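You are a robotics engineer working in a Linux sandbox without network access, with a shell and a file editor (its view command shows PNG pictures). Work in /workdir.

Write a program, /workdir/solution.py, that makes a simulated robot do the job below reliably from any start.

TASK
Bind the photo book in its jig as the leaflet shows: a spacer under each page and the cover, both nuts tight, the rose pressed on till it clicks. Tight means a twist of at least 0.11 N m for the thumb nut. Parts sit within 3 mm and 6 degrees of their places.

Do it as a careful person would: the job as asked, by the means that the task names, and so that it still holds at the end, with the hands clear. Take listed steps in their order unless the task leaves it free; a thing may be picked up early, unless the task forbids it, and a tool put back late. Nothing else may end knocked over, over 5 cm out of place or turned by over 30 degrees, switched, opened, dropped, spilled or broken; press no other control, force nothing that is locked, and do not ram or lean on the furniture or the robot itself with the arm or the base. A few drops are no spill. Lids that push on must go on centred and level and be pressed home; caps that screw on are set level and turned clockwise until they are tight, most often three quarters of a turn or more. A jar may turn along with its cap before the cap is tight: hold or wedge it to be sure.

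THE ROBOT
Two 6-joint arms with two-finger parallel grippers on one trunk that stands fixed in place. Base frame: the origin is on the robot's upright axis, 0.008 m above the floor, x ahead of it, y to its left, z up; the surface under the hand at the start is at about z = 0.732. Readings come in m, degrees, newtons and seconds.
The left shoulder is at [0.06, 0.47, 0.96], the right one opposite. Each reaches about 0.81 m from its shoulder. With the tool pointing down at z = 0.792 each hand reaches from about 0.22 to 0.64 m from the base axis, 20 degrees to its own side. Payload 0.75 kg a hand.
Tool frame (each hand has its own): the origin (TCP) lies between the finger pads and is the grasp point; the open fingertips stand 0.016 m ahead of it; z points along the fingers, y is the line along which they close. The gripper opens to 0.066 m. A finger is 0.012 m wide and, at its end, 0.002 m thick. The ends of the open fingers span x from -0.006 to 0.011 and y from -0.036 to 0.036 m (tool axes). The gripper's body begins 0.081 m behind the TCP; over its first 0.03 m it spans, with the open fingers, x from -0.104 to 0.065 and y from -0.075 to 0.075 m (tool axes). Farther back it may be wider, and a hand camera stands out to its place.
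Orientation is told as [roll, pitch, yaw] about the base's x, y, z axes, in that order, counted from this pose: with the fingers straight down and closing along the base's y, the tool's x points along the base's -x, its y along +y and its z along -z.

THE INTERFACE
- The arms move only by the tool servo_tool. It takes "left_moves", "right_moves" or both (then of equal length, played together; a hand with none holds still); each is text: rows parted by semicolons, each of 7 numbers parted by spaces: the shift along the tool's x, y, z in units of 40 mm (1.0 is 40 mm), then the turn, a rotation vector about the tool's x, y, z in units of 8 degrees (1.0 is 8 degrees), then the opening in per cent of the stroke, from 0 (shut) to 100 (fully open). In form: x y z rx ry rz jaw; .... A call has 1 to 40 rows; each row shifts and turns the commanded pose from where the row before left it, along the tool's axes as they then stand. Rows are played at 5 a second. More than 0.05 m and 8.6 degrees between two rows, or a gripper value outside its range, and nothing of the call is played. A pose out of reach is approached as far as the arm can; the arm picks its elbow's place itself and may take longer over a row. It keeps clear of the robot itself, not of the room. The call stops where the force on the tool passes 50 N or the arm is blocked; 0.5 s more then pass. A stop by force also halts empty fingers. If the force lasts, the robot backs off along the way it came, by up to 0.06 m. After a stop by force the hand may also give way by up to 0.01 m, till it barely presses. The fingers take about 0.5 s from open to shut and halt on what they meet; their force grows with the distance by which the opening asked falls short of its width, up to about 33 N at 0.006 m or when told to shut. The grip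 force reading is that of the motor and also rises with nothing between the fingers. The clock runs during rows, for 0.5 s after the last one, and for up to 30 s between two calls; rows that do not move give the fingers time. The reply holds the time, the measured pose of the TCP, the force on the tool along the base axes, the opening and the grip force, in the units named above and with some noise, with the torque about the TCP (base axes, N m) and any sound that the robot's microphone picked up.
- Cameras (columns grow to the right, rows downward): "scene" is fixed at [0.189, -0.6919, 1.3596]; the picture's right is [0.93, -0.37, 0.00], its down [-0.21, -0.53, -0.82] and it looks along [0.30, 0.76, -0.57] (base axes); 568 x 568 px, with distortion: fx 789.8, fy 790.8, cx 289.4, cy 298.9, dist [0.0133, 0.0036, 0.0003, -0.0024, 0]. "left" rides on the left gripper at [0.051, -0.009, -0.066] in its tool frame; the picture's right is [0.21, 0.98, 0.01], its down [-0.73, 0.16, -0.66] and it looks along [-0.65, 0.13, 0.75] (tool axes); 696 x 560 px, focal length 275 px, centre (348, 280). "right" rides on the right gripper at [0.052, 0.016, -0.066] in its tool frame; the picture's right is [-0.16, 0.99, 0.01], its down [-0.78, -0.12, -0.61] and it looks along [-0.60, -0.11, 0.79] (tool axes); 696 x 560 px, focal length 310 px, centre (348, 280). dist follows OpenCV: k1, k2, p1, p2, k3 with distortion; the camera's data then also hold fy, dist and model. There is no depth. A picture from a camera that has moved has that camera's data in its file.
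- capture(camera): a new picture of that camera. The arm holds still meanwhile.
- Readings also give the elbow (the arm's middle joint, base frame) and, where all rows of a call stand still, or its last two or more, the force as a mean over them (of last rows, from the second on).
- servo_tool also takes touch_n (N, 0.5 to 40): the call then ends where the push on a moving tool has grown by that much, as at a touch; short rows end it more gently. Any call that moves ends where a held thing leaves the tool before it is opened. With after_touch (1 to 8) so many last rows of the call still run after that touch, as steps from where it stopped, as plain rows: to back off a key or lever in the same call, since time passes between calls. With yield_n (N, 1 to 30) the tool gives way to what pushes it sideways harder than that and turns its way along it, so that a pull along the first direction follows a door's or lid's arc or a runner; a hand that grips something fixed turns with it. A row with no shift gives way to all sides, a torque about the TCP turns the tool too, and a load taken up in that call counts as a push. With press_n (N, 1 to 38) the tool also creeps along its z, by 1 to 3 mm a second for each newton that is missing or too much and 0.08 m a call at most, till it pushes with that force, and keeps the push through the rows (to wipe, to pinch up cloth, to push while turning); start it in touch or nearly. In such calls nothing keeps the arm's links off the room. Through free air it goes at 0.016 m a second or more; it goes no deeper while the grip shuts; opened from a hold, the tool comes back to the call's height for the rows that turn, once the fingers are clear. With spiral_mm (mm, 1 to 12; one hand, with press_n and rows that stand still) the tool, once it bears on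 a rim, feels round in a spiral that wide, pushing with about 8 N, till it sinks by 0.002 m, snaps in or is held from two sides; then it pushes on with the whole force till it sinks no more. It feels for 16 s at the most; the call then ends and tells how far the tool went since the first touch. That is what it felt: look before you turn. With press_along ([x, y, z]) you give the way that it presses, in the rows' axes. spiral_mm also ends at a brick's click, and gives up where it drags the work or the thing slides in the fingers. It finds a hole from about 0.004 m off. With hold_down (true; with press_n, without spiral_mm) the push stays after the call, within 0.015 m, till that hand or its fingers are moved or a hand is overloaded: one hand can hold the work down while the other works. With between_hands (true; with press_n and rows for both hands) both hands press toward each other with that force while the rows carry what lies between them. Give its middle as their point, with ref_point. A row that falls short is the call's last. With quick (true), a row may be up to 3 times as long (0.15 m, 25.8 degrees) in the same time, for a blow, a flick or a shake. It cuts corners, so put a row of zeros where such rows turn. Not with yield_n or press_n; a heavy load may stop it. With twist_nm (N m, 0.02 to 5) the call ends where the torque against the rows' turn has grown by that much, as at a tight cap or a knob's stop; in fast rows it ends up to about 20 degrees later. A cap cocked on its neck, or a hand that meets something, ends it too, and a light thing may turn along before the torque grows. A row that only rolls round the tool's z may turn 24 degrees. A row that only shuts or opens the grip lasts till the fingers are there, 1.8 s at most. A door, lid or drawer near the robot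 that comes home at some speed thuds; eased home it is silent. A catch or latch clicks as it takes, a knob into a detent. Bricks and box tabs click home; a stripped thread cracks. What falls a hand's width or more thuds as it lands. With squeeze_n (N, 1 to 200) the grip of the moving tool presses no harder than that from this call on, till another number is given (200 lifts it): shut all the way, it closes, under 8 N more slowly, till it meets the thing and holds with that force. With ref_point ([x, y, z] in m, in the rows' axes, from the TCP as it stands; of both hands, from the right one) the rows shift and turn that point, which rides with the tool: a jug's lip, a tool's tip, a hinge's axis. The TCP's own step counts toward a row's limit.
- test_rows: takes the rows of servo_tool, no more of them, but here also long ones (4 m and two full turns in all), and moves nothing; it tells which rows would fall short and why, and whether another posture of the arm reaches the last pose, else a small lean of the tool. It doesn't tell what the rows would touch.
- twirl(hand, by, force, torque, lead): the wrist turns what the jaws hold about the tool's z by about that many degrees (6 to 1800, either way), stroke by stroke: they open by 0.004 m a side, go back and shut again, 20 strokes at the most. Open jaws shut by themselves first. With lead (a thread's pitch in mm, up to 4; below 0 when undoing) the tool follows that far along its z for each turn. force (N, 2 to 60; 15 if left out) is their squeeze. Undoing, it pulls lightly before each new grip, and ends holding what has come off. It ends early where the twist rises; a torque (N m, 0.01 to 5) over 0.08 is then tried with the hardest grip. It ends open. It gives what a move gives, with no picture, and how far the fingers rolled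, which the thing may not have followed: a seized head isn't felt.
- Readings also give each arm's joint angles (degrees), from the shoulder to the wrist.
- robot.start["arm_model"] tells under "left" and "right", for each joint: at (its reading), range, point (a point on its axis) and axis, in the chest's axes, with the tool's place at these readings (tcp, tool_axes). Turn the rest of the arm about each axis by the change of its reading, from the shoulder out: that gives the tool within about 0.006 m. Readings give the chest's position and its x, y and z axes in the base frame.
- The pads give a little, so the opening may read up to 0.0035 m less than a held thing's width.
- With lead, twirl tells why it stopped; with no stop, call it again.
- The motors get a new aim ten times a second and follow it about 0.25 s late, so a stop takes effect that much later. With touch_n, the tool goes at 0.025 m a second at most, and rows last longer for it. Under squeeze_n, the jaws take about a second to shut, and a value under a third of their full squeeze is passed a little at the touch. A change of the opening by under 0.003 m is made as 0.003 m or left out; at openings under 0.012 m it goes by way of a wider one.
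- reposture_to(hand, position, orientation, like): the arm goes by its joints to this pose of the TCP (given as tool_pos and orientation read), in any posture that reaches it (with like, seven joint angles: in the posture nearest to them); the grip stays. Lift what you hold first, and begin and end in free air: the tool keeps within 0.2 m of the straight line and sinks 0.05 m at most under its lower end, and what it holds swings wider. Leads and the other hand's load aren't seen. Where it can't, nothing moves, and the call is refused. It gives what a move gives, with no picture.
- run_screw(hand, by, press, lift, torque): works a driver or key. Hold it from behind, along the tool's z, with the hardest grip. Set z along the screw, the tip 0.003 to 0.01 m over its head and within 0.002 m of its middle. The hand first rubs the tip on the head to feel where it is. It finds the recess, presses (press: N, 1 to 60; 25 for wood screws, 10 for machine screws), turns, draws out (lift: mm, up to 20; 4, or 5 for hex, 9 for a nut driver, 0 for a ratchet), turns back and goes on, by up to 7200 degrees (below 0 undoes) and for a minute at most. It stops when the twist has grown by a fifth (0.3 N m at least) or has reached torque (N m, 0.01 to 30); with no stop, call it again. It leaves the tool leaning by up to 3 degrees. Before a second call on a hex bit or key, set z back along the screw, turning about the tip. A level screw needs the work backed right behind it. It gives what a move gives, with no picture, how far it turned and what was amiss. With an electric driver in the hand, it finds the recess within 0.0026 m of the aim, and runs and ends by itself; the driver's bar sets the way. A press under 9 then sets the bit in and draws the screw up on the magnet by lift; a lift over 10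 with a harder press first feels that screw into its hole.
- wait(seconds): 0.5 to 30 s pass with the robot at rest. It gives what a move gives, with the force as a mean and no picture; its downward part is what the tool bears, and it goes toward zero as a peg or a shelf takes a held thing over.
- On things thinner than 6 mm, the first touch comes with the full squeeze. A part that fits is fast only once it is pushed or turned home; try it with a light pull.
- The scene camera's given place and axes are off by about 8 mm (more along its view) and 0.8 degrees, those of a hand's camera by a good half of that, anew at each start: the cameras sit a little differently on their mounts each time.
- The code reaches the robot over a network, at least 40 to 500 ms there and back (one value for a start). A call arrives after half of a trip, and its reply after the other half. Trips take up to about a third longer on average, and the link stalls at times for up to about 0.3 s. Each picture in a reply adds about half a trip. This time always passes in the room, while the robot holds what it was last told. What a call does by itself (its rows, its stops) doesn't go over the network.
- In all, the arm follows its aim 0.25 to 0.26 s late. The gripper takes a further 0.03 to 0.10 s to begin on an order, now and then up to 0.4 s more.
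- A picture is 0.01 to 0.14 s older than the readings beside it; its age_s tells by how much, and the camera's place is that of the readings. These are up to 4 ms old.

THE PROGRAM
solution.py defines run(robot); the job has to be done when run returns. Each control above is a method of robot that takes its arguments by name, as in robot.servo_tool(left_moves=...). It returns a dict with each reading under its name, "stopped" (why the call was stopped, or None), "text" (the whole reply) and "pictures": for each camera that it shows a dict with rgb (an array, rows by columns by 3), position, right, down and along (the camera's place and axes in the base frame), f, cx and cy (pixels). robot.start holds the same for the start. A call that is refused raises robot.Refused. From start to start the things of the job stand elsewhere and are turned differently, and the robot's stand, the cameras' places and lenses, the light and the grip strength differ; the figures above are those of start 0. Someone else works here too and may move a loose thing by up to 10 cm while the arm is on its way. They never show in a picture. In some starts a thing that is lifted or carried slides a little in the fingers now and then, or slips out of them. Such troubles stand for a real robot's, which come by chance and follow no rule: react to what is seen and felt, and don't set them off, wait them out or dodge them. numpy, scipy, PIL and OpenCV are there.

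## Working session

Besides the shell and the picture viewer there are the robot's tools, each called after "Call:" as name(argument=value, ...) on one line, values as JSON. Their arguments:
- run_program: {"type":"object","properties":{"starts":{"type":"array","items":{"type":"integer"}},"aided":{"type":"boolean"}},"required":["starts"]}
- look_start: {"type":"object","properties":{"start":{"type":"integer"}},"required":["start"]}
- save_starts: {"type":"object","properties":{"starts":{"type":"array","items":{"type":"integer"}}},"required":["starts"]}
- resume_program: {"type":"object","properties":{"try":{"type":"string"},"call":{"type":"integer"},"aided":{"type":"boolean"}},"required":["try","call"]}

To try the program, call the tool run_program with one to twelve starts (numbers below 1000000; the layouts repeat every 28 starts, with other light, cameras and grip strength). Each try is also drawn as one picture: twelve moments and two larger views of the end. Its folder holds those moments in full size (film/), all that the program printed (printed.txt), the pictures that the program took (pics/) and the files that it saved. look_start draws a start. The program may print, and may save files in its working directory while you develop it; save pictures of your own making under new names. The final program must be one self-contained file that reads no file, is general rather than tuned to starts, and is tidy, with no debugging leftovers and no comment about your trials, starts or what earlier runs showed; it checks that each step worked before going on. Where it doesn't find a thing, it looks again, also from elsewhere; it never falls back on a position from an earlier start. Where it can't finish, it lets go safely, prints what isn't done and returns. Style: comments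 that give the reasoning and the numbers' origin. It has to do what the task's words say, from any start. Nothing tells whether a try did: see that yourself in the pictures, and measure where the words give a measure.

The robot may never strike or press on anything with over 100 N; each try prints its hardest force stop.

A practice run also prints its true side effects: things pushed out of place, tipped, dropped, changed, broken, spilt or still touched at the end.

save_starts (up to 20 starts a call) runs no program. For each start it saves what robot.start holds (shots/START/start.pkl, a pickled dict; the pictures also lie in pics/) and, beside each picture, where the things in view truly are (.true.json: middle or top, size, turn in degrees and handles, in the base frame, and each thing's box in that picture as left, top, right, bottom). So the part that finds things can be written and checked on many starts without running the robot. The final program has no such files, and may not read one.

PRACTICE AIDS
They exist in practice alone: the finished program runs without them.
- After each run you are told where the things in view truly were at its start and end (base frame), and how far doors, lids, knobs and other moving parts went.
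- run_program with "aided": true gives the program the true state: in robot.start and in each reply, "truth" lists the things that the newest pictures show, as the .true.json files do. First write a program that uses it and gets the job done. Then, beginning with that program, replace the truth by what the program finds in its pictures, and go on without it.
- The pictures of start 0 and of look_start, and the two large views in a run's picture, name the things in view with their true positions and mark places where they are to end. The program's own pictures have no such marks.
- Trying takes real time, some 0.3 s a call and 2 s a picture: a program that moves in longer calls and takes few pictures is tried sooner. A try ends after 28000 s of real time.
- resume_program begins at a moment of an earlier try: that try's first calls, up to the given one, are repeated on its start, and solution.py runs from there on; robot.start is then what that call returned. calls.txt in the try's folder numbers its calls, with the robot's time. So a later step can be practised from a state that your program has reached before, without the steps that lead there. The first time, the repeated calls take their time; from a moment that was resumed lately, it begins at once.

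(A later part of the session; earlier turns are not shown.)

```bash
cd /workdir && cat src/h_plan.py
```

```text
# ---------------------------------------------------------------------------- planning

TILTS = np.arange(-10, 41, 5)           # beyond these the camera sees too little, or the housing is too low
ROUND_TILTS = (*TILTS[2:], 44, 48)      # nuts and the rose stand higher
NEVER = 1000                            # the cost of what cannot be done
AWKWARD = 40                            # the cost of a move that is likely to fail
TIGHTEST = 2.8                          # mm beside a finger: twice what the hand can be set to, and a little


def grip_pose(along, turn, tilt, depth):
    """The tool in a part's frame, with its fingertips' lower corner at that depth below the top."""
    R = tool_axes(turn, tilt)
    corners = TIPS @ R.T
    share = 0.5 - 0.42 * np.clip(tilt / (20 * DEG), -1, 1)      # a leaning pad touches near one corner
    touch = corners[0] + share * (corners[1] - corners[0])
    return pose([along - touch[0], -touch[1], -depth - corners[:, 2].min()], R)


def grips(kind, scale):
    """The ways to hold a part, as tool poses in its frame, and what each costs.

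    The first index runs over the turns under which the part looks the same. Best is a deep
    grip, near the middle, square to the part, and on a flat part tilted so that the camera is
    straight above it. Shallow, skewed and rolled grips each gain about two centimetres of reach.
    """
    mm = MM * scale
    if kind in ROUND:
        ways = [(grip_pose(0, 0, tilt * DEG, (THICKNESS[kind] - short) * mm), (tilt / 15) ** 2 + short - 2)
                for short in (2, 7) for tilt in ROUND_TILTS]
    else:
        styles = list(product(range(-50, 51, 10), TILTS, [0], [0]))
        if kind in BOARDS:
            styles += [style for style in product((10, 40), (25, 35), (-12, 0, 12), (-7, 0, 7)) if any(style[2:])]
        turns, depth = ([0], 3.2 * MM) if kind == "spacer" else ([0, np.pi], 2.8 * MM)
        ways = [(pose(R=rx(roll * DEG)) @ grip_pose(back * np.cos(turn) * mm, turn + skew * DEG, tilt * DEG,
                                                    depth + abs(roll * DEG) * WIDTH[kind] * mm / 2),
                 ((tilt - 20) / 13) ** 2 + ((back - 6) / 32) ** 4 + abs(skew) + abs(roll) * 1.5)
                for turn in turns for back, tilt, skew, roll in styles]
    twins = np.linspace(0, 2 * np.pi, 48 if kind in ROUND else 2 if kind == "spacer" else 1, endpoint=False)
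    return np.array([pose(R=rz(a)) @ [G for G, _ in ways] for a in twins]), np.array([cost for _, cost in ways])


def finger_points(opening):
    """Points on both fingers, which widen from the tip up (slopes traced from pictures)."""
    return np.array([[x, side * (opening / MM / 2 + out * (2.6 + 0.44 * h)), 16.2 - h]
                     for h in (0, 2, 4, 7, 11, 16, 23, 31, 40, 50, 60) for x in np.linspace(-1.7 - 0.38 * h, 8.1 + 0.2 * h, 4)
                     for out in (0, 1) for side in SIDES]) * MM


def reach_cost(arm, tools, fine=False):
    """For an array of tool poses: each, and the pose at carrying height above it, has to be in reach.

    A stretched arm is less exact, which counts all the more in fine work.
    """
    like = arm.chain.backward(pose([0.45, 0.1 * arm.sign, TABLE_GUESS], DOWN))
    q, above = (arm.chain.reading(raised(tools, h), like) for h in (0, 0.06))
    spare = np.minimum(room(q), room(above)) / DEG
    cramped = np.maximum(25 - arm.from_walls(tools) / MM, 0)
    stretched = np.maximum(STEADY_ELBOW - q[..., 2], 0) / ((3.5 if fine else 7) * DEG)
    return np.where((spare < 0) | (cramped > 30), NEVER, np.maximum(7 - spare, 0) ** 2 / 8 + cramped ** 2 / 16 + stretched ** 2)


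def room_cost(spare):
    return np.where(spare < TIGHTEST, NEVER, np.maximum(7 - spare, 0) ** 3 / 4)


class Bench:
    """What lies where, as far as it is known."""

    COUNTS = {"page": 4, "cover": 1, "spacer": 5, "nut": 2, "rose": 1}

    def __init__(self, views, marks):
        middle = marks[(abs(marks[:, 2] - TABLE_GUESS - 0.013) < 0.03) & (abs(marks[:, 1]) < 0.3)]
        boards = find(views, "page", 0.97, np.median(middle[:, 2]), 5, lambda T: 0, scale_doubt=0.03)
        # The back board looks like a page, but for the posts that stand on it.
        posts = [Fit(nearest(views, b.T), Shape([], POSTS), b.T, b.scale, [1e-4] * 7, (1,)).quality for b in boards]
        if max(posts, default=0) < 0.65:
            raise Trouble("the back board with its posts was not found")
        self.book = self.seat = levelled(boards[np.argmax(posts)].T)
        self.scale = np.median([b.scale for b in boards])
        self.mm = MM * self.scale
        self.table = self.book[2, 3] - 3 * self.mm
        self.bound, self.loose = [Part("back", self.book)], []
        self.grid = level_grid(*BENCH, 2 * MM, self.table)
        self.spare = self.map_mat(views)
        for kind in self.COUNTS:
            self.update(views, kind)
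        self.from_rails = self.map_rails(views)
        self.rests = [Part(p.name, levelled(p.T)) for p in self.loose if p.kind not in ROUND and self.on_rails(p)]

    def at(self, x, y, z):
        """A pose in the book, from nominal mm."""
        return self.book @ pose(np.array([x, y, z]) * self.mm)

    def outline(self, part):
        return put(part.T, SHAPES[part.kind].rows[:, :3] * self.mm)

    @property
    def board(self):
        """The book's topmost board."""
        return [p for p in self.bound if p.kind in BOARDS][-1]

    @property
    def bare_posts(self):
        return SIDES[sum(p.kind == "nut" for p in self.bound):]

    def hide_all_above(self, part, view):
        for other in self.bound[self.bound.index(part) + 1:]:
            view.hide(self.outline(other))

    def place(self, kind):
        """Where the next part of a kind comes to rest when it is set on."""
        top = THICKNESS[kind] + ROUND.get(kind, 0)
        if kind == "rose":
            return levelled(self.board.T) @ pose(np.array([0, PEG_Y, top]) * self.mm)
        if kind == "nut":
            return self.at(HOLE_X * self.bare_posts[0], HOLE_Y, self.height + top)
        return self.at(0, HOLE_Y * (kind == "spacer"), self.height + top)

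    def in_place(self, part):
        """The task allows 3 mm and 6 degrees."""
        off = gap(self.place(part.kind), part.T)
        if part.kind in ROUND:          # on the tip will do, since it is pressed down afterwards
            return not part.lost and norm(off[:2]) < 3 * MM and abs(off[2]) < 4.5 * MM
        turned, tipped = wrap(heading(part.T) - heading(self.book)), lean(part.T)
        if part.kind == "spacer":       # it fits either way round, and is too narrow to show a roll
            turned, tipped = np.sin(turned), part.T[2, 0]
        return not part.lost and norm(off[:3]) < 3 * MM and np.hypot(turned, tipped) < 6 * DEG

    def on_rails(self, part):
        return part.T[2, 3] > self.table + RAIL_TOP * MM and lean(part.T) < 3 * DEG

    def on_book(self, part):
        return np.all(abs((inv(self.book) @ part.T)[:2, 3]) < [0.06, 0.035])

    def bind(self, part):
        """Counts a part as one of the book's. A flat one's height follows from the stack, better than from a picture."""
        part.seat = raised(inv(self.book) @ self.place(part.kind), -ROUND.get(part.kind, 0) * self.mm)
        if part.kind not in ROUND:
            part.T = pose([*part.T[:2, 3], self.place(part.kind)[2, 3]], rz(heading(part.T)))
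        self.loose.remove(part)
        self.bound.append(part)

    def proud(self, part):
        """How far a nut or the rose stands above its seat on the cover."""
        return (part.T - self.book @ part.seat)[2, 3]

    def shift_book(self, T):
        for part in self.bound:
            part.T = T @ inv(self.book) @ part.T
        self.book = T

    def book_seated(self):
        """The book has about 1.5 mm of play in the jig; on one of the jig's corners it leans by 3 degrees or more."""
        off = gap(self.seat, self.book)
        return norm(off[:2]) < 7 * MM and off[2] < 3.5 * MM and lean(self.book) < 2 * DEG and abs(off[5]) < 5 * DEG

    def with_stack(self, names):
        """A copy of the bench as it will be once these parts are on the book."""
        future = deepcopy(self)
        future.loose = [p for p in self.loose if p.kind in ROUND]
        for name in names:
            future.bound.append(Part(name, future.place(kind_of(name))))
        return future

    def update(self, views, kind, height=12 * MM, guesses=()):
        """Notes the loose parts of a kind that the pictures show at about that height above the mat."""
        def doubt(T):
            """Other jobs' things lie off the mat; and but on the book, a part rests on the mat or a rail."""
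            foot = (put(T, SHAPES[kind].rows[:, :3] * [1, 1, 0] * self.mm - UP * THICKNESS[kind] * self.mm)[:, 2].min() - self.table) / MM
            highest = 50 if norm(gap(self.book, T)[:2]) < 0.07 else 4 if lean(T) > 17 * DEG else 15
            ring = T[:3, 3] + [far * rz(a)[0] for a in range(12) for far in (0.03, 0.06)]
            return 0.3 * (not -6 < foot < highest) + 0.15 * (np.mean(self.read(self.spare, ring) > 0) < 0.1 and kind in ROUND)

        alike = [p for p in self.bound if p.kind == kind or (p.kind, kind) == ("back", "page")]
        left = self.COUNTS[kind] - sum(p.kind == kind for p in alike)
        fits = find(views, kind, self.scale, self.table + height, left,
                    lambda T: 1 if any(overlap(kind, p.T, T) for p in alike) else doubt(T), guesses)
        for fit in fits[::-1]:
            unique = self.COUNTS.get(fit.name, 1) == 1
            known = [p for p in self.loose if p.name == fit.name and (unique or overlap(kind, p.T, fit.T))]
            part = known[0] if known else Part(fit.name, fit.T)
            part.T, part.lost = self.stood(kind, fit.T), False
            self.loose = [p for p in self.loose if p not in known] + [part]

    def stood(self, kind, T):
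        """A strip shows its roll poorly, and a round part its lean and height: what is nearly level is so."""
        top = self.table + THICKNESS[kind] * self.mm
        if kind == "spacer" and abs(T[2, 1]) < 7 * DEG:
            return T @ pose(R=rx(-T[2, 1]))
        if kind not in ROUND:
            return T
        return pose([T[0, 3], T[1, 3], top if abs(T[2, 3] - top) < 4 * MM else T[2, 3]])

    def map_mat(self, views):
        """How far each spot of the mat is from anything. The mat is the plain area round the jig."""
        edges, seen = zip(*(level_edges(view, self.grid) for view in views))
        seen = np.sum(seen, 0)
        plain = (np.sum(np.abs(edges) > 0.45, 0) < 0.45 * seen) & (seen > 2)
        areas, _ = ndimage.label(ndimage.binary_opening(plain, iterations=3))
        round_jig = areas[(norm(self.grid - self.book[:3, 3]) < 0.14) & (areas > 0)]
        return ndimage.distance_transform_edt(np.isin(areas, round_jig)) * 2 * MM

    def map_rails(self, views):
        """How far each spot is from the rests, whose wood is much redder than the mat."""
        wood = count = 0
        for view in views:
            pixels = view.pixels(self.grid + UP * RAIL_TOP * MM)
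            seen = view.sees(pixels) & (norm(view.T[:3, 3] - self.grid) < 2 * (view.T[2, 3] - self.table))
            warmth, mat = np.log(sample(view.rgb, pixels) + 8.0) @ [1, 0, -1], seen & (self.spare > 8 * MM)
            if mat.any():
                wood, count = wood + (seen & (warmth > np.median(warmth[mat]) + 0.25)), count + seen
        wood = (wood > 0.6 * count) & (self.distances(JIG, self.book) > 6)
        for part in self.loose + self.bound:
            wood &= self.distances(SHAPES[part.kind], part.T) > (8 if part.kind in ROUND else 3)
        # The gaps where spacers hide the rails are closed.
        wood = ndimage.distance_transform_edt(ndimage.distance_transform_edt(~wood) < 12) >= 12
        return ndimage.distance_transform_edt(~wood) * 2 * MM - MM

    def distances(self, shape, T):
        """How far (mm) each spot of the mat is from a shape."""
        return shape.distance(put(inv(levelled(T)), self.grid) / self.mm)

    def read(self, chart, points):
        """A map's values under these points."""
        return ndimage.map_coordinates(chart, np.moveaxis((points - self.grid[0, 0]) / (2 * MM), -1, 0)[:2], order=0)

    def spots(self, part):
        """Poses in which a part can be put down, and what each costs.

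        That is on bare mat, or for a board on the rails where another part lay. It is surest
        there if it lies just as a board did.
        """
        half = np.array([LENGTH[part.kind], WIDTH[part.kind]]) * self.mm / 2
        outline = np.array([[x * half[0], y * half[1], 0] for x in np.linspace(-1, 1, 13) for y in np.linspace(-1, 1, 7)])
        places = self.grid[::5, ::5][self.spare[::5, ::5] > max(half[1], 22 * MM)] + UP * THICKNESS[part.kind] * self.mm
        free = self.spare > 4 * MM
        others = [p for p in self.loose if p is not part]
        for other in others:
            free &= self.distances(SHAPES[other.kind], other.T) > (22 if part.kind in ROUND else 10)
        found = []
        for turn in [0] if part.kind in ROUND else np.arange(0, 180 if part.kind == "spacer" else 360, 15) * DEG:
            found += [pose(p, rz(turn)) for p in places[self.read(free, places[:, None] + outline @ rz(turn).T).all(1)]]
        found = [found[i] for i in np.random.default_rng(0).permutation(len(found))[:500]]
        costs = [0] * len(found)
        for rest, turn in product(self.rests if part.kind in BOARDS else [], (0, 180, -22, 22, 158, 202)):
            T = rest.T @ pose(UP * (THICKNESS[part.kind] - THICKNESS[rest.kind]) * self.mm, rz(turn * DEG))
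            if all(SHAPES[p.kind].distance(put(inv(p.T) @ T, outline) / self.mm * [1, 1, 0]).min() > 7 for p in others + self.bound):
                found.append(T)
                costs.append(6 * (turn % 180 > 0) + 6 * (rest.kind == "spacer"))
        return np.reshape(found, (-1, 4, 4)), np.array(costs)

    def clearance(self, part, tools, at_book=False, opening=None):
        """For an array of tool poses: the room (mm) between other things and a hand that is shut on the part."""
        things = [(SHAPES[p.kind], p.T) for p in self.loose + ([] if at_book else self.bound) if p is not part]
        things.append((JIG, self.seat))
        fingers = finger_points(WIDTH[part.kind] * self.mm if opening is None else opening)
        fingers = fingers @ tools[..., :3, :3].swapaxes(-1, -2) + tools[..., None, :3, 3]
        least = np.full(fingers.shape[:-1], 20.0)
        for shape, T in things:
            outline = put(T, shape.rows[:, :3] * self.mm)
            near = np.all((fingers > outline.min(0) - [0.02, 0.02, 1]) & (fingers < outline.max(0) + 0.02), -1)
            least[near] = np.minimum(least[near], shape.distance(put(inv(T), fingers[near]) / self.mm) * self.scale)
        # Rails, and whatever held the fingers up before, are not known well enough to forbid a grip.
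        height = (fingers[..., 2] - self.table) / MM
        beside_rails = (height < RAIL_TOP + 2) & (height.min(-1, keepdims=True) < RAIL_TOP - 2)
        vague = [np.where(beside_rails, self.read(self.from_rails, fingers), 1)] + [norm(fingers - s) / 2 for s in part.snags]
        least = np.minimum(least, np.maximum(np.min(vague, 0) / MM, TIGHTEST)) * (height > -4.5)
        # Where the mat is not bare, the body has to pass over the book, the rests (17 mm high
        # with their boards) and, farther out, the things of other jobs (up to 35 mm).
        standing = self.bound[:1] + self.bound[-3:] + [p for p in self.loose if p.kind in ROUND]
        tops = np.vstack([self.outline(p)[::3] for p in standing])
        tops = (tops - tools[..., None, :3, 3]) @ tools[..., :3, :3]
        faces = np.unique(ConvexHull(BODY).equations.round(5), axis=0)
        over_book = (tops @ faces[:, :3].T + faces[:, 3]).max(-1).min(-1) / MM - 2
        body = BODY @ tools[..., :3, :3].swapaxes(-1, -2) + tools[..., None, :3, 3]
        ground = np.select([self.read(self.spare, body) > 20 * MM, norm(body[..., :2] - self.book[:2, 3]) < 0.28], [1, 17], 35)
        over_rest = (body[..., 2] - self.table) / MM - ground
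        return np.min([least.min(-1), over_book, over_rest.min(-1)], 0)

    @property
    def height(self):
        """Of the stack on the back board, in nominal mm."""
        return sum(THICKNESS[p.kind] for p in self.bound[1:] if p.kind not in ROUND)


class Move:
    """The cheapest next move toward a goal: an arm, a grip, and where the part is to go.

    Often no single grip is in reach both at the part and at the book, as for a page that lies
    the wrong way round at the far side. Then the part is put down on the way, once or twice,
    and stop is True. Costs are tables over arms and grips.
    """

    STOP = 12           # what putting a part down is worth, against awkward grips

    def __init__(self, bench, arms, part, goal, dice, must_stop=False):
        G, own = grips(part.kind, bench.scale)
        whole_book = part in bench.bound
        if whole_book:                  # it is taken squarely, and down to its back board
            G, own = raised(G[:, own < 10], 0.4 * MM - bench.height * bench.mm), own[own < 10]

        def costs(T, at_goal=False):
            table = np.array([reach_cost(arm, T @ G, at_goal) for arm in arms])
            usable = table.min(0) < NEVER
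            table[:, usable] += room_cost(bench.clearance(part, T @ G[usable], at_goal or whole_book))
            return table

        # A spacer's holes let it slant by 12 degrees on the posts. 7 toward the robot gain 2 cm of reach.
        rolls, mouths = (0, 4, 7) if part.kind == "spacer" else (0,), pose(-UP * THICKNESS[part.kind] * bench.mm)
        slants = [mouths @ pose(R=rx(np.sign(goal[0, 1]) * roll * DEG)) @ inv(mouths) for roll in rolls]
        by_slant = np.array([costs(goal @ slant, True) + roll for slant, roll in zip(slants, rolls)])
        taking, leaving = costs(part.T) + NEVER * part.leans, by_slant.min(0)
        first = taking.min(1) + own + dice.random((len(arms), len(own))) * 2 * part.mishaps     # vary what failed
        last = leaving.min(1) + own
        self.least = last.min()         # the cost that remains however well the part lies
        total, self.to, self.stop = first + last + NEVER * must_stop, goal, False
        may_pay = first.min() + self.STOP + 2 * last.min() < min(total.min(), NEVER)
        spots, tolls = bench.spots(part) if may_pay and not whole_book else ([], [])
        if len(spots):
            tolls = tolls + [NEVER * (must_stop and overlap(part.kind, part.T, T)) for T in spots]
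            there = np.stack([reach_cost(arm, spots[:, None, None] @ G[::1 + len(G) // 12]).min(1) for arm in arms], 1)
            there += own + tolls[:, None, None] / 2
            onward = self.STOP + (there + last).min((1, 2))
            last = np.minimum(last, (there + onward[:, None, None]).min(0))
            for k in np.argsort((first + there).min((1, 2)) + (there + last).min((1, 2)))[np.arange(12) ** 2 % len(spots)]:
                exact = costs(spots[k])
                via = first + exact.min(1) + own + self.STOP + tolls[k] + (exact.min(1) + own + last).min()
                if via.min() < total.min():
                    total, self.to, self.stop, leaving = via, spots[k], True, exact
        a, g = np.unravel_index(total.argmin(), total.shape)
        self.part, self.arm, self.cost = part, arms[a], total[a, g]
        self.grip = G[taking[a, :, g].argmin(), g]
        # Of the turns under which the part looks the same, the one that suits the arm there.
        turn = leaving[a, :, g].argmin()
        self.twin, self.slant = G[turn, g] @ inv(self.grip), slants[by_slant[:, a, turn, g].argmin()]
        self.tool = goal @ self.slant @ G[turn, g]


class Shove:
    """How a spacer that no grip fits is freed: an arm, the hand's first pose, and its shift.

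    One that leans on a rail is pinched by an end and drawn off it. One that lies against a
    neighbour is pushed lengthwise with the fingertips, until its end stands out by two fingers' width.
    """

    def __init__(self, bench, arms, part):
        self.part, self.opening, self.in_way = part, (24 if part.leans else 3) * MM, []
        level = levelled(part.T @ pose(-UP * THICKNESS["spacer"] / 2 * bench.mm))
        level[2, 3] = bench.table
        ways = []
        for end, turn, tilt in product(SIDES, (0, np.pi), TILTS[:7] * DEG):
            if part.leans:
                tool = level @ grip_pose(end * 44 * bench.mm, turn, tilt, -2 * MM)
                shift, later = level[:3, 1] * -np.sign(part.T[2, 1]) * 14 * MM, 0
            else:
                top = put(part.T, [end * 55 * bench.mm, 0, 0])[2] - bench.table
                tool = level @ grip_pose(end * (55 * bench.mm + 13 * MM), turn, tilt, -max(top - 8 * MM, MM))
                shift = level[:3, 0] * -end * 32 * MM
                ends = np.array([grip_pose(x * bench.mm, 0, 0, 3 * MM) for x in (-46, 46)])
                later = room_cost(bench.clearance(part, pose(shift * 0.75) @ part.T @ ends)).min()
            tools = np.array([pose(share * shift) @ tool for share in (0, 0.5, 1)])
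            cost = later + room_cost(bench.clearance(part, tools, opening=self.opening).min() + 2) + (tilt / (10 * DEG)) ** 2
            ways += [(cost + reach_cost(arm, tools).max(), arm, tool, shift) for arm in arms]
        self.cost, self.arm, self.tool, self.shift = min(ways, key=lambda w: w[0])
        self.cost += 2 * Move.STOP * (1 + part.shoves)


class Push:
    """How a board that no grip fits is pushed by an edge to where one does: as for a Shove.

    On a rest it can only go toward where the other boards lay, or it would run off the rails;
    elsewhere only over bare mat. Loose parts that are in its way have to be set aside first.
    """

    BEHIND = 9 * MM                     # from the edge: the leaning fingertips then clear it by 2 to 5 mm

    def __init__(self, bench, arms, part):
        self.part, self.opening, ways = part, 20 * MM, [[NEVER] * 5]
        (G,), own = grips(part.kind, bench.scale)
        for quarter, far in product(range(4), np.array([12, 22, 34]) * MM):
            facing = part.T @ pose(R=rz(quarter * 90 * DEG))
            along, across = np.roll([LENGTH[part.kind], WIDTH[part.kind]], quarter) / 2 * bench.mm
            way = levelled(facing)[:3, 0]
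            if bench.on_rails(part):
                free = quarter % 2 and any(overlap(part.kind, p.T, pose(3 * along * way) @ part.T) for p in bench.rests if p.kind in BOARDS)
            else:
                free = bench.read(bench.spare, put(facing, [[along + far, y, 0] for y in np.linspace(-across, across, 20)])).all()
            if not free:
                continue
            outline = bench.outline(part) + far * way
            in_way = [p for p in bench.loose if (p.T - part.T)[:3, 3] @ way > along
                      and SHAPES[p.kind].distance(put(inv(p.T), outline) / bench.mm).min() < 8]
            there = pose(far * way) @ part.T @ G
            later = np.min([reach_cost(arm, there) for arm in arms], 0) + own
            later += Move.STOP * len(in_way) or room_cost(bench.clearance(part, there))
            tools = levelled(facing @ pose([-along, 0, 0])) @ [grip_pose(-self.BEHIND, turn, tilt, 2.3 * MM)
                                                               for turn in (0, np.pi) for tilt in TILTS * DEG]
            beside = room_cost(bench.clearance(part, tools, opening=self.opening)) + np.tile(TILTS / 12, 2) ** 2
            for arm in arms:
                cost = reach_cost(arm, np.array([tools, pose(far * way) @ tools])).max(0) + beside
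                ways.append((cost.min() + later.min(), arm, tools[cost.argmin()], (far + 4 * MM) * way, in_way))
        self.cost, self.arm, self.tool, self.shift, self.in_way = min(ways, key=lambda w: w[0])
        self.cost += 2 * Move.STOP * (1 + part.shoves)


class Stroke:
    """How a nut on its post is turned: an arm, a grip, and the headings that a stroke runs between.

    An upright hand only rolls. For a far post it has to lean, and swings round the post as far
    as the arm reaches. It leans camera down, so that the wrist is in the middle of its range.
    The pads drive the nut best on its eight flats, so a stroke should be longer than 45 degrees.
    """

    def __init__(self, bench, arms, nut):
        headings, ways = np.arange(0, 720, 2.5) * DEG, []
        for tilt in ROUND_TILTS:
            grip = grip_pose(-TIPS[:, 0].mean() * (tilt == 0), 0, -tilt * DEG, 9 * bench.mm)
            tools = np.array([pose(nut.T[:3, 3], rz(h)) for h in headings]) @ grip
            clear = bench.clearance(nut, tools) > 1.5
            for arm in arms:
                q = np.array([arm.chain.reading(T) for T in tools])
                steady = (room(q) > 2 * DEG) & (q[:, 2] > STEADY_ELBOW - 9 * DEG)
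                for run in ndimage.find_objects(ndimage.label(clear & steady & (arm.from_walls(tools) > 15 * MM))[0]):
                    last, first = headings[run][[0, -1]]
                    span = (first - last) / DEG
                    ways.append((300 / (span + 1) + 5 * (span < 51) + (tilt / 15) ** 2, arm, grip, first, last))
        cost, self.arm, self.grip, self.first, self.last = min(ways, key=lambda w: w[0], default=[NEVER] * 5)
        if cost > 30:
            raise Trouble("no arm reaches far enough to turn the nut")
```

```bash
cd /workdir && cat src/g_seek.py src/f_parts.py src/e_survey.py h.py mkres.sh g.sh
```

```text
# ----------------------------------------------------------------------------- seeking

def edge_field(rgb, usable, blur):
    """Each pixel's edge as a complex number: twice the normal's angle, and a length that
    nears 1 for any clear edge. Exposure and colour cast then hardly matter, and prints
    such as dots cancel out along a line."""
    image = np.sqrt(rgb.astype(np.float32) + 10)
    slope = cv2.Sobel(image, -1, 1, 0) + 1j * cv2.Sobel(image, -1, 0, 1)
    field = (slope ** 2).sum(-1) / ((abs(slope) ** 2).sum(-1) + 10) * cv2.erode(usable, np.ones((3, 3)))
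    return cv2.GaussianBlur(np.dstack([field.real, field.imag]).astype(np.float32), (0, 0), blur)


def level_edges(view, grid):
    """A picture's edges on a level grid of 2 mm, and which cells it shows."""
    pixels = view.pixels(grid)
    seen = view.sees(pixels) & (norm(view.T[:3, 3] - grid) < 2.2 * (view.T[2, 3] - grid[0, 0, 2]))
    smooth = cv2.GaussianBlur(view.rgb, (0, 0), 0.7 * MM * view.f / (view.T[2, 3] - grid[0, 0, 2]))
    field = edge_field(sample(smooth, pixels), seen.astype(np.uint8), 0.6)
    return field[..., 0] + 1j * field[..., 1], seen


def sightings(views, shape, scale, z, turns):
    """Where one picture by itself shows the shape level at height z: (camera's place, pose), the best first."""
    size, step, found = 256, 2 * MM, []
    rows, stencils = shape.rows[(shape.rows[:, 10] >= 0) & (shape.rows[:, 2] < 5)], []
    for turn in turns:
        points, out = rows[:, :3] @ rz(turn).T * scale * MM / step, rows[:, 6:9] @ rz(turn).T
        stencil = np.zeros((size, size), np.complex64)
        np.add.at(stencil, tuple(points[:, :2].round().astype(int).T), (out[:, 1] + 1j * out[:, 0]) ** 2 / len(rows))
        stencils.append(np.conj(fft.fft2(stencil)))
    stencils = np.array(stencils)
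    for view in views:
        low = view.T[:2, 3] - size * step / 2
        grid = level_grid(low, low + (size - 0.5) * step, step, z)
        match = fft.ifft2(fft.fft2(level_edges(view, grid)[0]) * stencils).real
        best = match.max(0) * np.all((grid[..., :2] > BENCH[0]) & (grid[..., :2] < BENCH[1]), -1)
        for i, j in np.argwhere((best == ndimage.maximum_filter(best, 9)) & (best > 0.25)):
            found.append((best[i, j], view.T[:3, 3], pose(grid[i, j], rz(turns[match[:, i, j].argmax()]))))
    return [f[1:] for f in sorted(found, key=lambda f: -f[0])]


def settle(views, shape, T, scale, spread, ray):
    """Random search near T for the pose that suits all pictures; a Fit can finish from there.

    spread is along and about the part's axes; ray is a further doubt, along a line of sight.
    """
    dice = np.random.default_rng(0)
    steps = dice.normal(size=(400, 6)) * spread
    steps[:, :3] += dice.normal(size=(400, 1)) * (ray @ T[:3, :3])
    outlines = [shape.edges(put(inv(T), v.T[:3, 3]) / MM)[::1 + len(shape.rows) // 80] for v in views]
    for _ in range(9):
        R = T[:3, :3] @ Rotation.from_rotvec(steps[:, 3:]).as_matrix()
        score = np.zeros(len(steps))
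        for view, rows in zip(views, outlines):
            at, ahead = (view.pixels((rows[:, :3] + d) @ R.swapaxes(1, 2) * scale * MM + put(T, steps[:, None, :3]))
                         for d in (0, rows[:, 3:6]))
            normal = (ahead - at) @ [1j, -1]
            normal /= abs(normal) + 1e-9
            score += ((sample(view.field, at) @ [1, -1j]) * normal ** 2).real.mean(1)
        best = steps[np.argsort(-score)[:25]]
        jitter = dice.multivariate_normal(np.zeros(6), 0.6 * np.cov(best.T), 175, check_valid="ignore")
        steps = np.r_[best, np.tile(best, (7, 1)) + jitter]
    return T @ pose(best[0, :3], rot(best[0, 3:]))


def nearest(views, T, count=8):
    """The pictures that show a place best."""
    showing = [v for v in views if v.sees(v.pixels(T[None, :3, 3]))[0]]
    return sorted(showing, key=lambda v: norm(v.T[:3, 3] - T[:3, 3]))[:count]


def tint(views, kind, T, scale):
    """Hue (degrees), saturation and value of a part's top. A page's blank photos serve as white."""
    ring = np.array([rz(a)[:, 0] for a in range(12)]) * 6
    rim = np.array([[x, y, 4] for x in range(-40, 41, 10) for y in (-23, 3)])
    colours = []
    for view in views:
        pixels = view.pixels(put(T, (rim if kind == "page" else ring) * MM * scale))
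        whites = view.pixels(put(T, np.r_[ring + [22, -10, 4], ring + [-22, -10, 4]] * MM * scale))
        if view.sees(pixels).any() and (kind != "page" or view.sees(whites).any()):
            white = np.median(sample(view.rgb, whites)[view.sees(whites)], 0) if kind == "page" else 255
            colours.append(np.median(sample(view.rgb, pixels)[view.sees(pixels)], 0) / (white + 1))
    return cv2.cvtColor(np.float32([[np.median(colours or [np.zeros(3)], 0)]]), cv2.COLOR_RGB2HSV)[0, 0]


def name_by_colour(kind, hue, saturation, value):
    """The name of a part with this shape and colour, or None if the kit has no such part."""
    if kind == "page":
        return min(HUES, key=lambda name: abs(wrap((HUES[name] - hue) * DEG)))
    crimson = abs(wrap((hue + 6) * DEG)) < 25 * DEG and saturation > 0.55
    suits = {"cover": value > 0.4, "spacer": value < 0.65 and saturation < 0.45, "nut": not crimson, "rose": crimson}
    return kind if suits[kind] else None


# Over several pictures, right fits reach a quality of 0.85 to 1 and wrong ones about 0.7.
# The back board is dim, a leaning spacer shows fewer edges, and the rose's petals make a poor circle.
LEAST_QUALITY = {"back": 0.68, "page": 0.74, "cover": 0.76, "spacer": 0.74, "nut": 0.78, "rose": 0.58}
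GLARE = 0.13                            # what glare or the hand's shadow may take off that in a single picture


def find(views, kind, scale, z, count, doubt, guesses=(), scale_doubt=1e-4):
    """Named fits of up to count parts of a kind that lie about at height z, or near a guessed pose.

    doubt(T) is what an unlikely pose takes off a fit's quality.
    """
    turns = [0] if kind in ROUND else np.arange(0, 180, 3) if kind == "spacer" else np.arange(0, 360, 4)
    starts = [(T[:3, 3] + UP, T) for T in guesses] + sightings(views, SHAPES[kind], scale, z, np.array(turns) * DEG)[:120]
    rolls = [0, 55, -55] if kind == "spacer" else [0]           # a strip may lean on its long edge
    spread = np.array([3 * MM, 2 * MM, 2 * MM, (20 if kind == "spacer" else 4) * DEG, 4 * DEG, 2 * DEG])
    fits = []
    for roll, (eye, T) in product(rolls, starts):
        sure = [f for f in fits if f.merit > 0.08]
        if len(sure) >= count:
            break
        ray = (T[:3, 3] - eye) / norm(T[:3, 3] - eye)
        near = nearest(views, T)
        if len(near) < 2 or any(norm(np.cross(f.T[:3, 3] - eye, ray)) < 8 * MM for f in sure):
            continue
        T = settle(near, SHAPES[kind], T @ pose(R=rx(roll * DEG)), scale, spread, ray * 7 * MM)
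        fit = Fit(near, SHAPES[kind], T, scale, [5 * MM] * 3 + [6 * DEG] * 3 + [scale_doubt], (2, 1.5, 1, 0.7))
        fit.name = name_by_colour(kind, *tint(near, kind, fit.T, scale))
        if kind == "rose":
            fit.T = Blossom(near, levelled(fit.T), scale, 3 * spread).T
        fit.merit = fit.quality - LEAST_QUALITY[kind] - doubt(fit.T)
        rivals = [f for f in fits if overlap(kind, f.T, fit.T)]
        if fit.name and fit.merit > max([0] + [f.merit for f in rivals]):
            fits = [f for f in fits if f not in rivals] + [fit]
    return sorted(fits, key=lambda f: -f.merit)[:count]


class Blossom:
    """The rose's place near T, from the middle of its red patch: the petals' edges would mislead a Fit."""

    def __init__(self, views, T, scale, spread):
        step, radius, middle = 0.25 * MM, PETALS * MM * scale, put(T, UP * PETALS_Z * MM * scale)
        grid = put(T, level_grid([-0.025] * 2, [0.025] * 2, step, PETALS_Z * MM * scale))
        H, g, self.quality = T[:3, :3] @ np.diag((step / spread[:3]) ** 2) @ T[:3, :3].T, np.zeros(3), 0
        for view in views:
            pixels = view.pixels(grid)
            r, green, b = np.moveaxis(sample(view.rgb, pixels) + 8.0, -1, 0)
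            seen = view.sees(pixels)
            red = seen & (r > 1.6 * green) & (r > 1.5 * b) & (green - b < 0.35 * (r - green))    # wood is yellower
            patches, count = ndimage.label(ndimage.binary_fill_holes(red))
            if count == 0:
                continue
            red = disc = patches == 1 + np.bincount(patches.ravel())[1:].argmax()
            for _ in range(30):         # what the fingers hide is taken to be as the disc has it
                centre = grid[red | (disc & ~seen)].mean(0)
                disc = norm(grid - centre) < radius
            agreement = (red & disc).sum() / (red | (disc & seen)).sum()
            if agreement > 0.7:
                sight = (centre - view.T[:3, 3]) / norm(centre - view.T[:3, 3])
                across = np.eye(3) - np.outer(sight, sight)
                H, g, self.quality = H + across, g + across @ (centre - middle), max(self.quality, agreement)
        self.T = pose(np.linalg.solve(H, g)) @ T


def refit(views, kind, T, scale, spread):
    """Fits a part near T; spread (mm and degrees, in its own axes) is how far off it is likely to be."""
    spread = np.array(spread) * np.repeat([MM, DEG], 3)
    if kind == "rose":
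        return Blossom(views, T, scale, spread)
    fit = Fit(views, SHAPES[kind], T, scale, [*spread, 1e-4], (2, 1.5, 1, 0.7))
    for wider in (1, 2.5):
        if fit.quality < 0.88:
            guess = settle(views, SHAPES[kind], T, scale, wider * spread, np.zeros(3))
            other = Fit(views, SHAPES[kind], guess, scale, [*spread, 1e-4], (2, 1.5, 1, 0.7))
            fit = other if other.quality > fit.quality + 0.04 else fit
    return fit


# ------------------------------------------------------------------------------- parts

# The kit's nominal sizes in mm, measured from close pictures; its true scale is fitted.
# A flat part's frame lies in its top face, x along its length, y toward its holes.
HOLE_X, HOLE_Y, POST_TOP = 36, 20, 44.2
PEG_Y, PEG_HEIGHT = -8.05, 5
PETALS, PETALS_Z = 11.4, -4.5           # from any side the blossom looks as large as a disc of this radius
SIDES = (1, -1)
BOARD = (0, 0, 55, 29, -3, 0, 0)
PHOTO_FRAME = [(0, -10, 45, 15, 0, 4, 0)] + [(21.7 * s, -10, 19.05, 10.9, 4.05, 4.05, 1) for s in SIDES]
HOLES = [(HOLE_X * s, HOLE_Y, 2.9, 0, 0, 0) for s in SIDES]
POSTS = [(HOLE_X * s, HOLE_Y, r, low, top, 0) for s in SIDES for r, low, top in ((2.5, 0, 41), (1.5, POST_TOP, POST_TOP))]
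SHAPES = {
    "page": Shape([BOARD] + PHOTO_FRAME, HOLES),
    "back": Shape([BOARD] + PHOTO_FRAME, POSTS),
    "cover": Shape([BOARD] + [(33.1 * s, -9.35, 15.4, 13.8, 0, 0, -1) for s in SIDES]
                   + [(x * s, -9.4, 6.35, 11.8, 0, 0, 1) for s in SIDES for x in (25.95, 40.2)], HOLES),
    "spacer": Shape([(0, 0, 55, 8, -4, 0, -1)], [(HOLE_X * s, 0, 3, 0, 0, 0) for s in SIDES]),
    "nut": Shape([], [(0, 0, 9.35, -12, 0, 0), (0, 0, 2.55, 0, 0, 0)]),
    "rose": Shape([], [(0, 0, PETALS, PETALS_Z, PETALS_Z, -1)]),
}
JIG = Shape([(55 * s, 28 * t, 14, 14, -3, 2.8, 0) for s in SIDES for t in SIDES])
RAIL_TOP = 9.5                          # of the wooden rests that the flat parts lie on
LENGTH = {"back": 110, "page": 110, "cover": 110, "spacer": 110, "nut": 18.7, "rose": 20.6}
WIDTH = {"back": 58, "page": 58, "cover": 58, "spacer": 16, "nut": 18.7, "rose": 20.6}
THICKNESS = {"back": 3, "page": 3, "cover": 3, "spacer": 4, "nut": 12, "rose": 16}
BOARDS = ("back", "page", "cover")
ROUND = {"nut": 3.9, "rose": 1.7}       # how far short of their seats these stay when merely set on
HUES = {"pink": 342, "blue": 211, "yellow": 41, "green": 133}       # of the pages' frames, in degrees


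class Part:
    """A part and where it was last seen. A page goes by its colour, any other part by its kind."""

    def __init__(self, name, T):
        self.name, self.kind, self.T = name, kind_of(name), T
        self.lost, self.mishaps, self.shoves = False, 0, 0
        self.snags = []                 # where something held the fingers up beside it
        self.seat = np.eye(4)           # once it is bound: where it belongs, in the book's frame

    @property
    def leans(self):
        """On a long edge, so steeply that a finger would meet the mat before the part."""
        return self.kind == "spacer" and abs(self.T[2, 1]) > np.sin(17 * DEG)


def kind_of(name):
    return "page" if name in HUES else name


def overlap(kind, A, B):
    """Whether two poses are too near each other to be two parts of a kind. In the book, these are 7 mm apart."""
    return np.all(abs((inv(A) @ B)[:3, 3]) < np.array([LENGTH[kind] / 2, WIDTH[kind] * 0.7, THICKNESS[kind] + 1]) * MM)
# ------------------------------------------------------------------------------ survey

# Looks for the calibration: the spot looked at (x, and y toward the arm's own side), the
# hand's yaw and tilt in degrees, and the camera's height. They turn every wrist joint widely,
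# which tells the errors apart, and together they cover the bench.
LOOKS = [(0.42, 0.05, 20, 5, 0.32), (0.45, 0.18, -10, 10, 0.28), (0.45, 0.05, -50, 25, 0.20),
         (0.50, 0.10, -105, 25, 0.26), (0.36, 0.05, -90, 5, 0.18), (0.33, 0.20, 20, 25, 0.26),
         (0.42, 0.05, 50, 0, 0.18), (0.42, 0.15, 100, 25, 0.20), (0.35, 0.05, 150, 5, 0.20),
         (0.50, 0.15, 170, 25, 0.24)]


def park(arm):
    rest = pose([0.3, 0.45 * arm.sign, 1.0], DOWN)
    if norm(gap(arm.T, rest)[:3]) > 0.05:
        arm.travel(rest)


def look_at(arm, x, y, yaw, tilt, height, farthest=0.47):
    """A picture of a spot from above, or from as near there as the arm stands steadily.

    The hand stays short of x = farthest, where the leaflet may stand.
    """
    poses, strays = [], []
    for turn, far, way in product((0, -15, 15, -30, 30), np.arange(0, 0.2, 0.02), np.arange(0, 360, 45) * DEG):
        R = tool_axes((turn - arm.sign * yaw) * DEG, tilt * DEG)
        sight = R @ [-0.3, 0, 1]
        eye = [x, y, TABLE_GUESS + 0.01] + sight * height / sight[2] + far * rz(way)[0]
        poses.append(pose(eye - R @ arm.chain.given_mount[:3, 3], R))
        strays.append(far + abs(turn) * MM)
    poses = np.array(poses)
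    q = arm.chain.reading(poses, arm.q)
    margins = [room(q) / DEG - 5, (q[:, 2] - STEADY_ELBOW) / DEG, arm.from_walls(poses) / MM - 30, (farthest - poses[:, 0, 3]) / MM]
    arm.travel(poses[np.argmax(np.minimum(margins, 0).sum(0) - 20 * np.array(strays))])
    return arm.look()


def survey(arms, dice):
    """Pictures of the whole bench, from slightly different places each time."""
    views = []
    for arm, other in (arms, arms[::-1]):
        park(other)
        arm.jaw, (dx, dy) = STROKE, dice.uniform(-0.01, 0.01, 2)
        views += [look_at(arm, x + dx, (y + dy) * arm.sign, *rest) for x, y, *rest in LOOKS]
    return views



import pickle,os,time
T0=time.time();LIMIT=130*60
np.set_printoptions(suppress=True,linewidth=200,precision=2)
U=np.array([MM]*3+[DEG]*3)
LOG=open('log.txt','w')
def log(*a): print('%3d'%NSNAP[0],*a,file=LOG,flush=True)
NSNAP=[0]
def snap(v,name,things=(),scale=1):
    im=cv2.resize(v.rgb[...,::-1],None,fx=1.5,fy=1.5,interpolation=cv2.INTER_CUBIC)
    for sh,T in things:
        r=sh.edges(put(inv(T),v.T[:3,3])/MM/scale);px=v.pixels(put(T,r[:,:3]*MM*scale))
        for x in (px[v.sees(px)]+.5)*1.5-.5: cv2.circle(im,tuple((x*8).round().astype(int).tolist()),7,(0,255,0),-1,cv2.LINE_AA,3)
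    cv2.putText(im,f'{NSNAP[0]} {name}',(5,25),0,.9,(0,0,255),2)
    cv2.imwrite(f's{NSNAP[0]:03d}.jpg',im);pickle.dump((dict(v.__dict__,chain=v.chain.__dict__,field=None),name,[T for _,T in things],scale),open(f's{NSNAP[0]:03d}.pkl','wb'));log('        #',NSNAP[0]) if 0 else 0;NSNAP[0]+=1
CALLS=[0]
def keep(job,views):
    ch=[a.chain for a in job.arms]
    pickle.dump(([c.__dict__ for c in ch],[dict(v.__dict__,chain=ch.index(v.chain),field=None,free=None) for v in views]),open('views.pkl','wb'))
    B=job.bench;log('bench',B.book[:3,3]/MM,'%.1f'%(heading(B.book)/DEG),'scale %.3f'%B.scale,len(B.loose))
    for p in B.loose: log('   ',p.name,p.T[:3,3]/MM,'%.0f %.0f'%(heading(p.T)/DEG,lean(p.T)/DEG))
def save(job,todo):
    B=job.bench;name='at%02d'%(13-len(todo));log('SAVED',name,'call',CALLS[0],'t',max(a.reply['t'] for a in job.arms))
    pickle.dump((dict(B.__dict__,loose=[p.__dict__ for p in B.loose],bound=[p.__dict__ for p in B.bound],rests=[p.__dict__ for p in B.rests]),
      [(dict(a.__dict__,robot=None,chain=None,slack=None,reply={k:v for k,v in a.reply.items() if k!='pictures'}),a.chain.__dict__,a.slack.__dict__) for a in job.arms],list(todo),CALLS[0]),open(name+'.pkl','wb'))
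def mk(c,d): o=c.__new__(c);o.__dict__.update(d);return o
def restore(robot,path):
    b,A,todo,CALLS[0]=pickle.load(open(path,'rb'));B=mk(Bench,b);B.loose=[mk(Part,p) for p in B.loose];B.bound=[mk(Part,p) for p in B.bound];B.rests=[mk(Part,p) for p in B.rests]
    arms=[mk(Arm,dict(d,robot=robot,chain=mk(Chain,c),slack=mk(Slack,s))) for d,c,s in A]
    return mk(Job,dict(arms=arms,bench=B,hands={a:Hand(a,B) for a in arms},doubts=[],dice=np.random.default_rng(0))),todo
def state(a): r=a.reply;return 'op %.1f gf %.1f F %s M %s'%(a.opening/MM,r[a.side+'_grip_force'],r[a.side+'_contact_force'],r[a.side+'_torque'])
TRACE=[]
_play=Arm.play
def play(self,poses,**k):
    if os.path.exists('/workdir/STOP') or time.time()-T0>LIMIT: dump();raise SystemExit('dev time limit')
    try: _play(self,poses,**k)
    finally:
        TRACE.append(dict(side=self.side,cmd=self.command.copy(),aim=self.aim,q=self.q.copy(),n=len(poses),x=self.slack.x.copy(),reply={a:b for a,b in self.reply.items() if a not in('pictures','truth')}))
        if len(TRACE)%50==0: dump()
def dump(): pickle.dump(TRACE,open('trace.pkl','wb'))
Arm.play=play
import atexit;atexit.register(dump)
def truth(robot,side,name,near):
    r=robot.capture(camera=side);t=[t for t in r.get('truth',[]) if name in t['name']]
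    if not t: return None
    t=min(t,key=lambda t:norm(np.array(t['centre'])-near));return t['centre'],t['yaw'],t['tilt'],t['foot_top_z']
def extra(r):
    return [l for l in r['text'].split('\n') if not l.startswith(('t:','left','right','chest'))]

import fcntl,ctypes
def trim(): ctypes.CDLL('libc.so.6').malloc_trim(0)
_calibrate=calibrate
def calibrate(*a):
    with open('/workdir/cal.lock','w') as f:
        try: return _calibrate(*a)
        finally: trim()
_save=save
def save(*a): _save(*a);trim()
def HOOK(*a): pass
# usage: mkres.sh RUN NN COUNT
cat > e14.py <<F
def run(robot):
    job,todo=restore(robot,'/workdir/runs/$1/at$2.pkl')
    for name in todo[:$3]:
        part = job.persist(job.mount, name)
        if part.kind in ROUND:
            job.persist(job.tighten if part.kind == "nut" else job.press, part, tries=4)
F
./build.sh h.py e14.py
grep 'TROUB\|ALSO\|cost\|MISS\|inspect\|RESEAT\|INJECT\|shove\|twist\|bench\|tighten' runs/$1/log.txt | tr -s ' ' | cut -c1-115
```

```bash
cd /workdir && cp -r src src_bak46 && awk '/SAVED at07/{f=1} f' runs/046_start156/log.txt | grep -v ' in \[' | tr -s ' ' | cut -c1-130 | head -40
```

```text
143 SAVED at07 call 615 t 931.5
143 green left cost 0.9 [542.25 220. 751.63] tilt 20 u -15 t 931.5
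143 book [-0.31 -2.14 -0.31 -0.02 -0. -0.06] q0.93
143 posts [ 0.76 -0.14 -0.29] q0.94 1.15
144 bow [-60. -0. 0.] 0.0
144 see green [-3.09 0.69 0.46 0.08 0.12 -0.1 ] z8.83 q0.95
145 see green [-0.38 0.12 -0.64 0.05 0.1 0.04] z8.18 q0.97
146 home 1 [ 0.7 -0.84 -0.77 -0.54 -0.21 -0.57]
146 home 4 [-0.72 0.03 0.37 -0.13 0.12 -0.07]
146 shut op 56.0 gf 33.3 F [18.7, -12.9, 3.5] M [0.08, 0.53, 0.08]
146 hold [-0.16 0.29 0.07 -0.06 -0.07 -0.1 ] q0.97 op56.0
147 bow [-60. -0. 0.] 0.0
147 hold [ 0.01 -0.01 0.02 0.06 0.15 0. ] q0.97 op56.0
148 book [0. 0. 0. 0. 0. 0.] q0.00
149 nohome [-0.72 1.5 -1.83 0.24 0.31 0.08]
149 hold [ 0.01 -0.01 0.04 -0.19 -0.01 0. ] q0.95 op56.0
150 book [0. 0. 0. 0. 0. 0.] q0.00
151 lower [ 1.24 1.22 0.94 -0.66 -0.33 -0.12]
151 lower [ 1.45 1.32 1.04 -0.66 -0.33 -0.12]
151 lower [ 1.18 1.45 1.06 -0.56 -0.32 -0.11]
151 lower [ 1.35 1.22 0.94 -0.66 -0.33 -0.12]
151 lower [ 0.43 2.34 -0.2 -0.5 -0.12 -0.11]
151 see green [ 3.16 -0.23 3.84 -0.58 -0.07 0.26] z28.39 q0.92
152 book [0. 0. 0. 0. 0. 0.] q0.00
157 inspect [ 0.54 4.39 6.4 -1.35 0.36 0.06] q0.90 seat [-1.1 0.89 6.35 -1.36 0.36 -0.2 ]
157 RESEAT cost 2000.2
157 TROUBLE mount no green part is to be seen
157 TROUBLE mount no green part is to be seen
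157 TROUBLE mount no green part is to be seen
157 TROUBLE mount no green part is to be seen
157 TROUBLE mount no green part is to be seen
157 TROUBLE mount no green part is to be seen
157 TROUBLE mount no green part is to be seen
```

```bash
cd /workdir && cat ed.py && grep -n "def hide" -A14 src/b_view.py && grep -n "class Fit" -A60 src/c_fit.py | tail -32
```

```text
def sub(f,a,b):
    f='/workdir/src/'+f+'.py' if '.' not in f else f
    s=open(f).read();assert s.count(a)==1,(f,a,s.count(a));open(f,'w').write(s.replace(a,b))
def cut(f,a,b,new):
    f='/workdir/src/'+f+'.py' if '.' not in f else f
    s=open(f).read();assert s.count(a)==1,(f,a,s.count(a));i=s.index(a);j=s.index(b,i+1) if b else len(s);open(f,'w').write(s[:i]+new+s[j:])
38:    def hide(self, corners):
39-        """Leaves out the pixels that a convex body covers."""
40-        points = put(inv(self.T), corners)
41-        pixels = points[:, :2] / np.maximum(points[:, 2:], 2 * MM) * self.f + self.centre
42-        hull = cv2.convexHull(pixels.round().astype(np.int32))
43-        cv2.fillConvexPoly(self.free, hull, 0)
44-        cv2.polylines(self.free, [hull], True, 0, 5)
45-
46-    def pixels(self, points):
47-        p = put(inv(self.T), points)
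48-        depth = p[..., 2:]
49-        return np.where(depth > 5 * MM, p[..., :2] / np.maximum(depth, MM) * self.f + self.centre, -99)
50-
51-    def sees(self, pixels):
52-        return sample(self.free, pixels, cv2.INTER_NEAREST) > 0
104-        guess, first_scale = T, scale
105-        axes = np.eye(7)
106-        axes[:3, :3] = axes[3:6, 3:6] = T[:3, :3]
107-        prior = axes @ np.diag(1 / np.square(spread)) @ axes.T
108-        for reach in reaches:
109-            found = [(v, find_edges(v, shape, T, scale, reach * MM)) for v in views]
110-            for soften in (1, 0.5, 0.25):
111-                H, g = prior.copy(), prior @ np.r_[gap(guess, T), scale - first_scale]
112-                for view, edges in found:
113-                    if edges is None:
114-                        continue
115-                    points, normal, target, _, clear = edges
116-                    arm = points @ T[:3, :3].T
117-                    p = put(inv(view.T), arm * scale + T[:3, 3])
118-                    flat = np.sum(normal * p[:, :2], 1) / p[:, 2]
119-                    miss = flat * view.f + normal @ view.centre - target
120-                    J = (np.c_[normal, -flat] * view.f / p[:, 2:]) @ view.T[:3, :3].T
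121-                    J = np.c_[J, np.cross(arm * scale, J), np.sum(J * arm, 1)]
122-                    blur = np.maximum(0.5, soften * reach * MM * view.f / p[:, 2])
123-                    weight = clear / (1 + (miss / blur) ** 2) ** 2
124-                    H += (J.T * weight) @ J
125-                    g += (J.T * weight) @ miss
126-                step = -np.linalg.solve(H, g)
127-                T, scale = nudged(T, step), scale + step[6]
128-        self.T, self.scale = T, scale
129-        found = [find_edges(v, shape, T, scale, 0) for v in views]
130-        hits = np.concatenate([[0]] + [e[4] * np.exp(-(e[3] / 1.2) ** 4) for e in found if e is not None])
131-        self.seen = len(hits) / len(shape.rows) #DBG
132-        self.matched = hits.mean()
133-        self.quality = self.matched * min(1, len(hits) / len(shape.rows) / 0.3)
134-
135-
```

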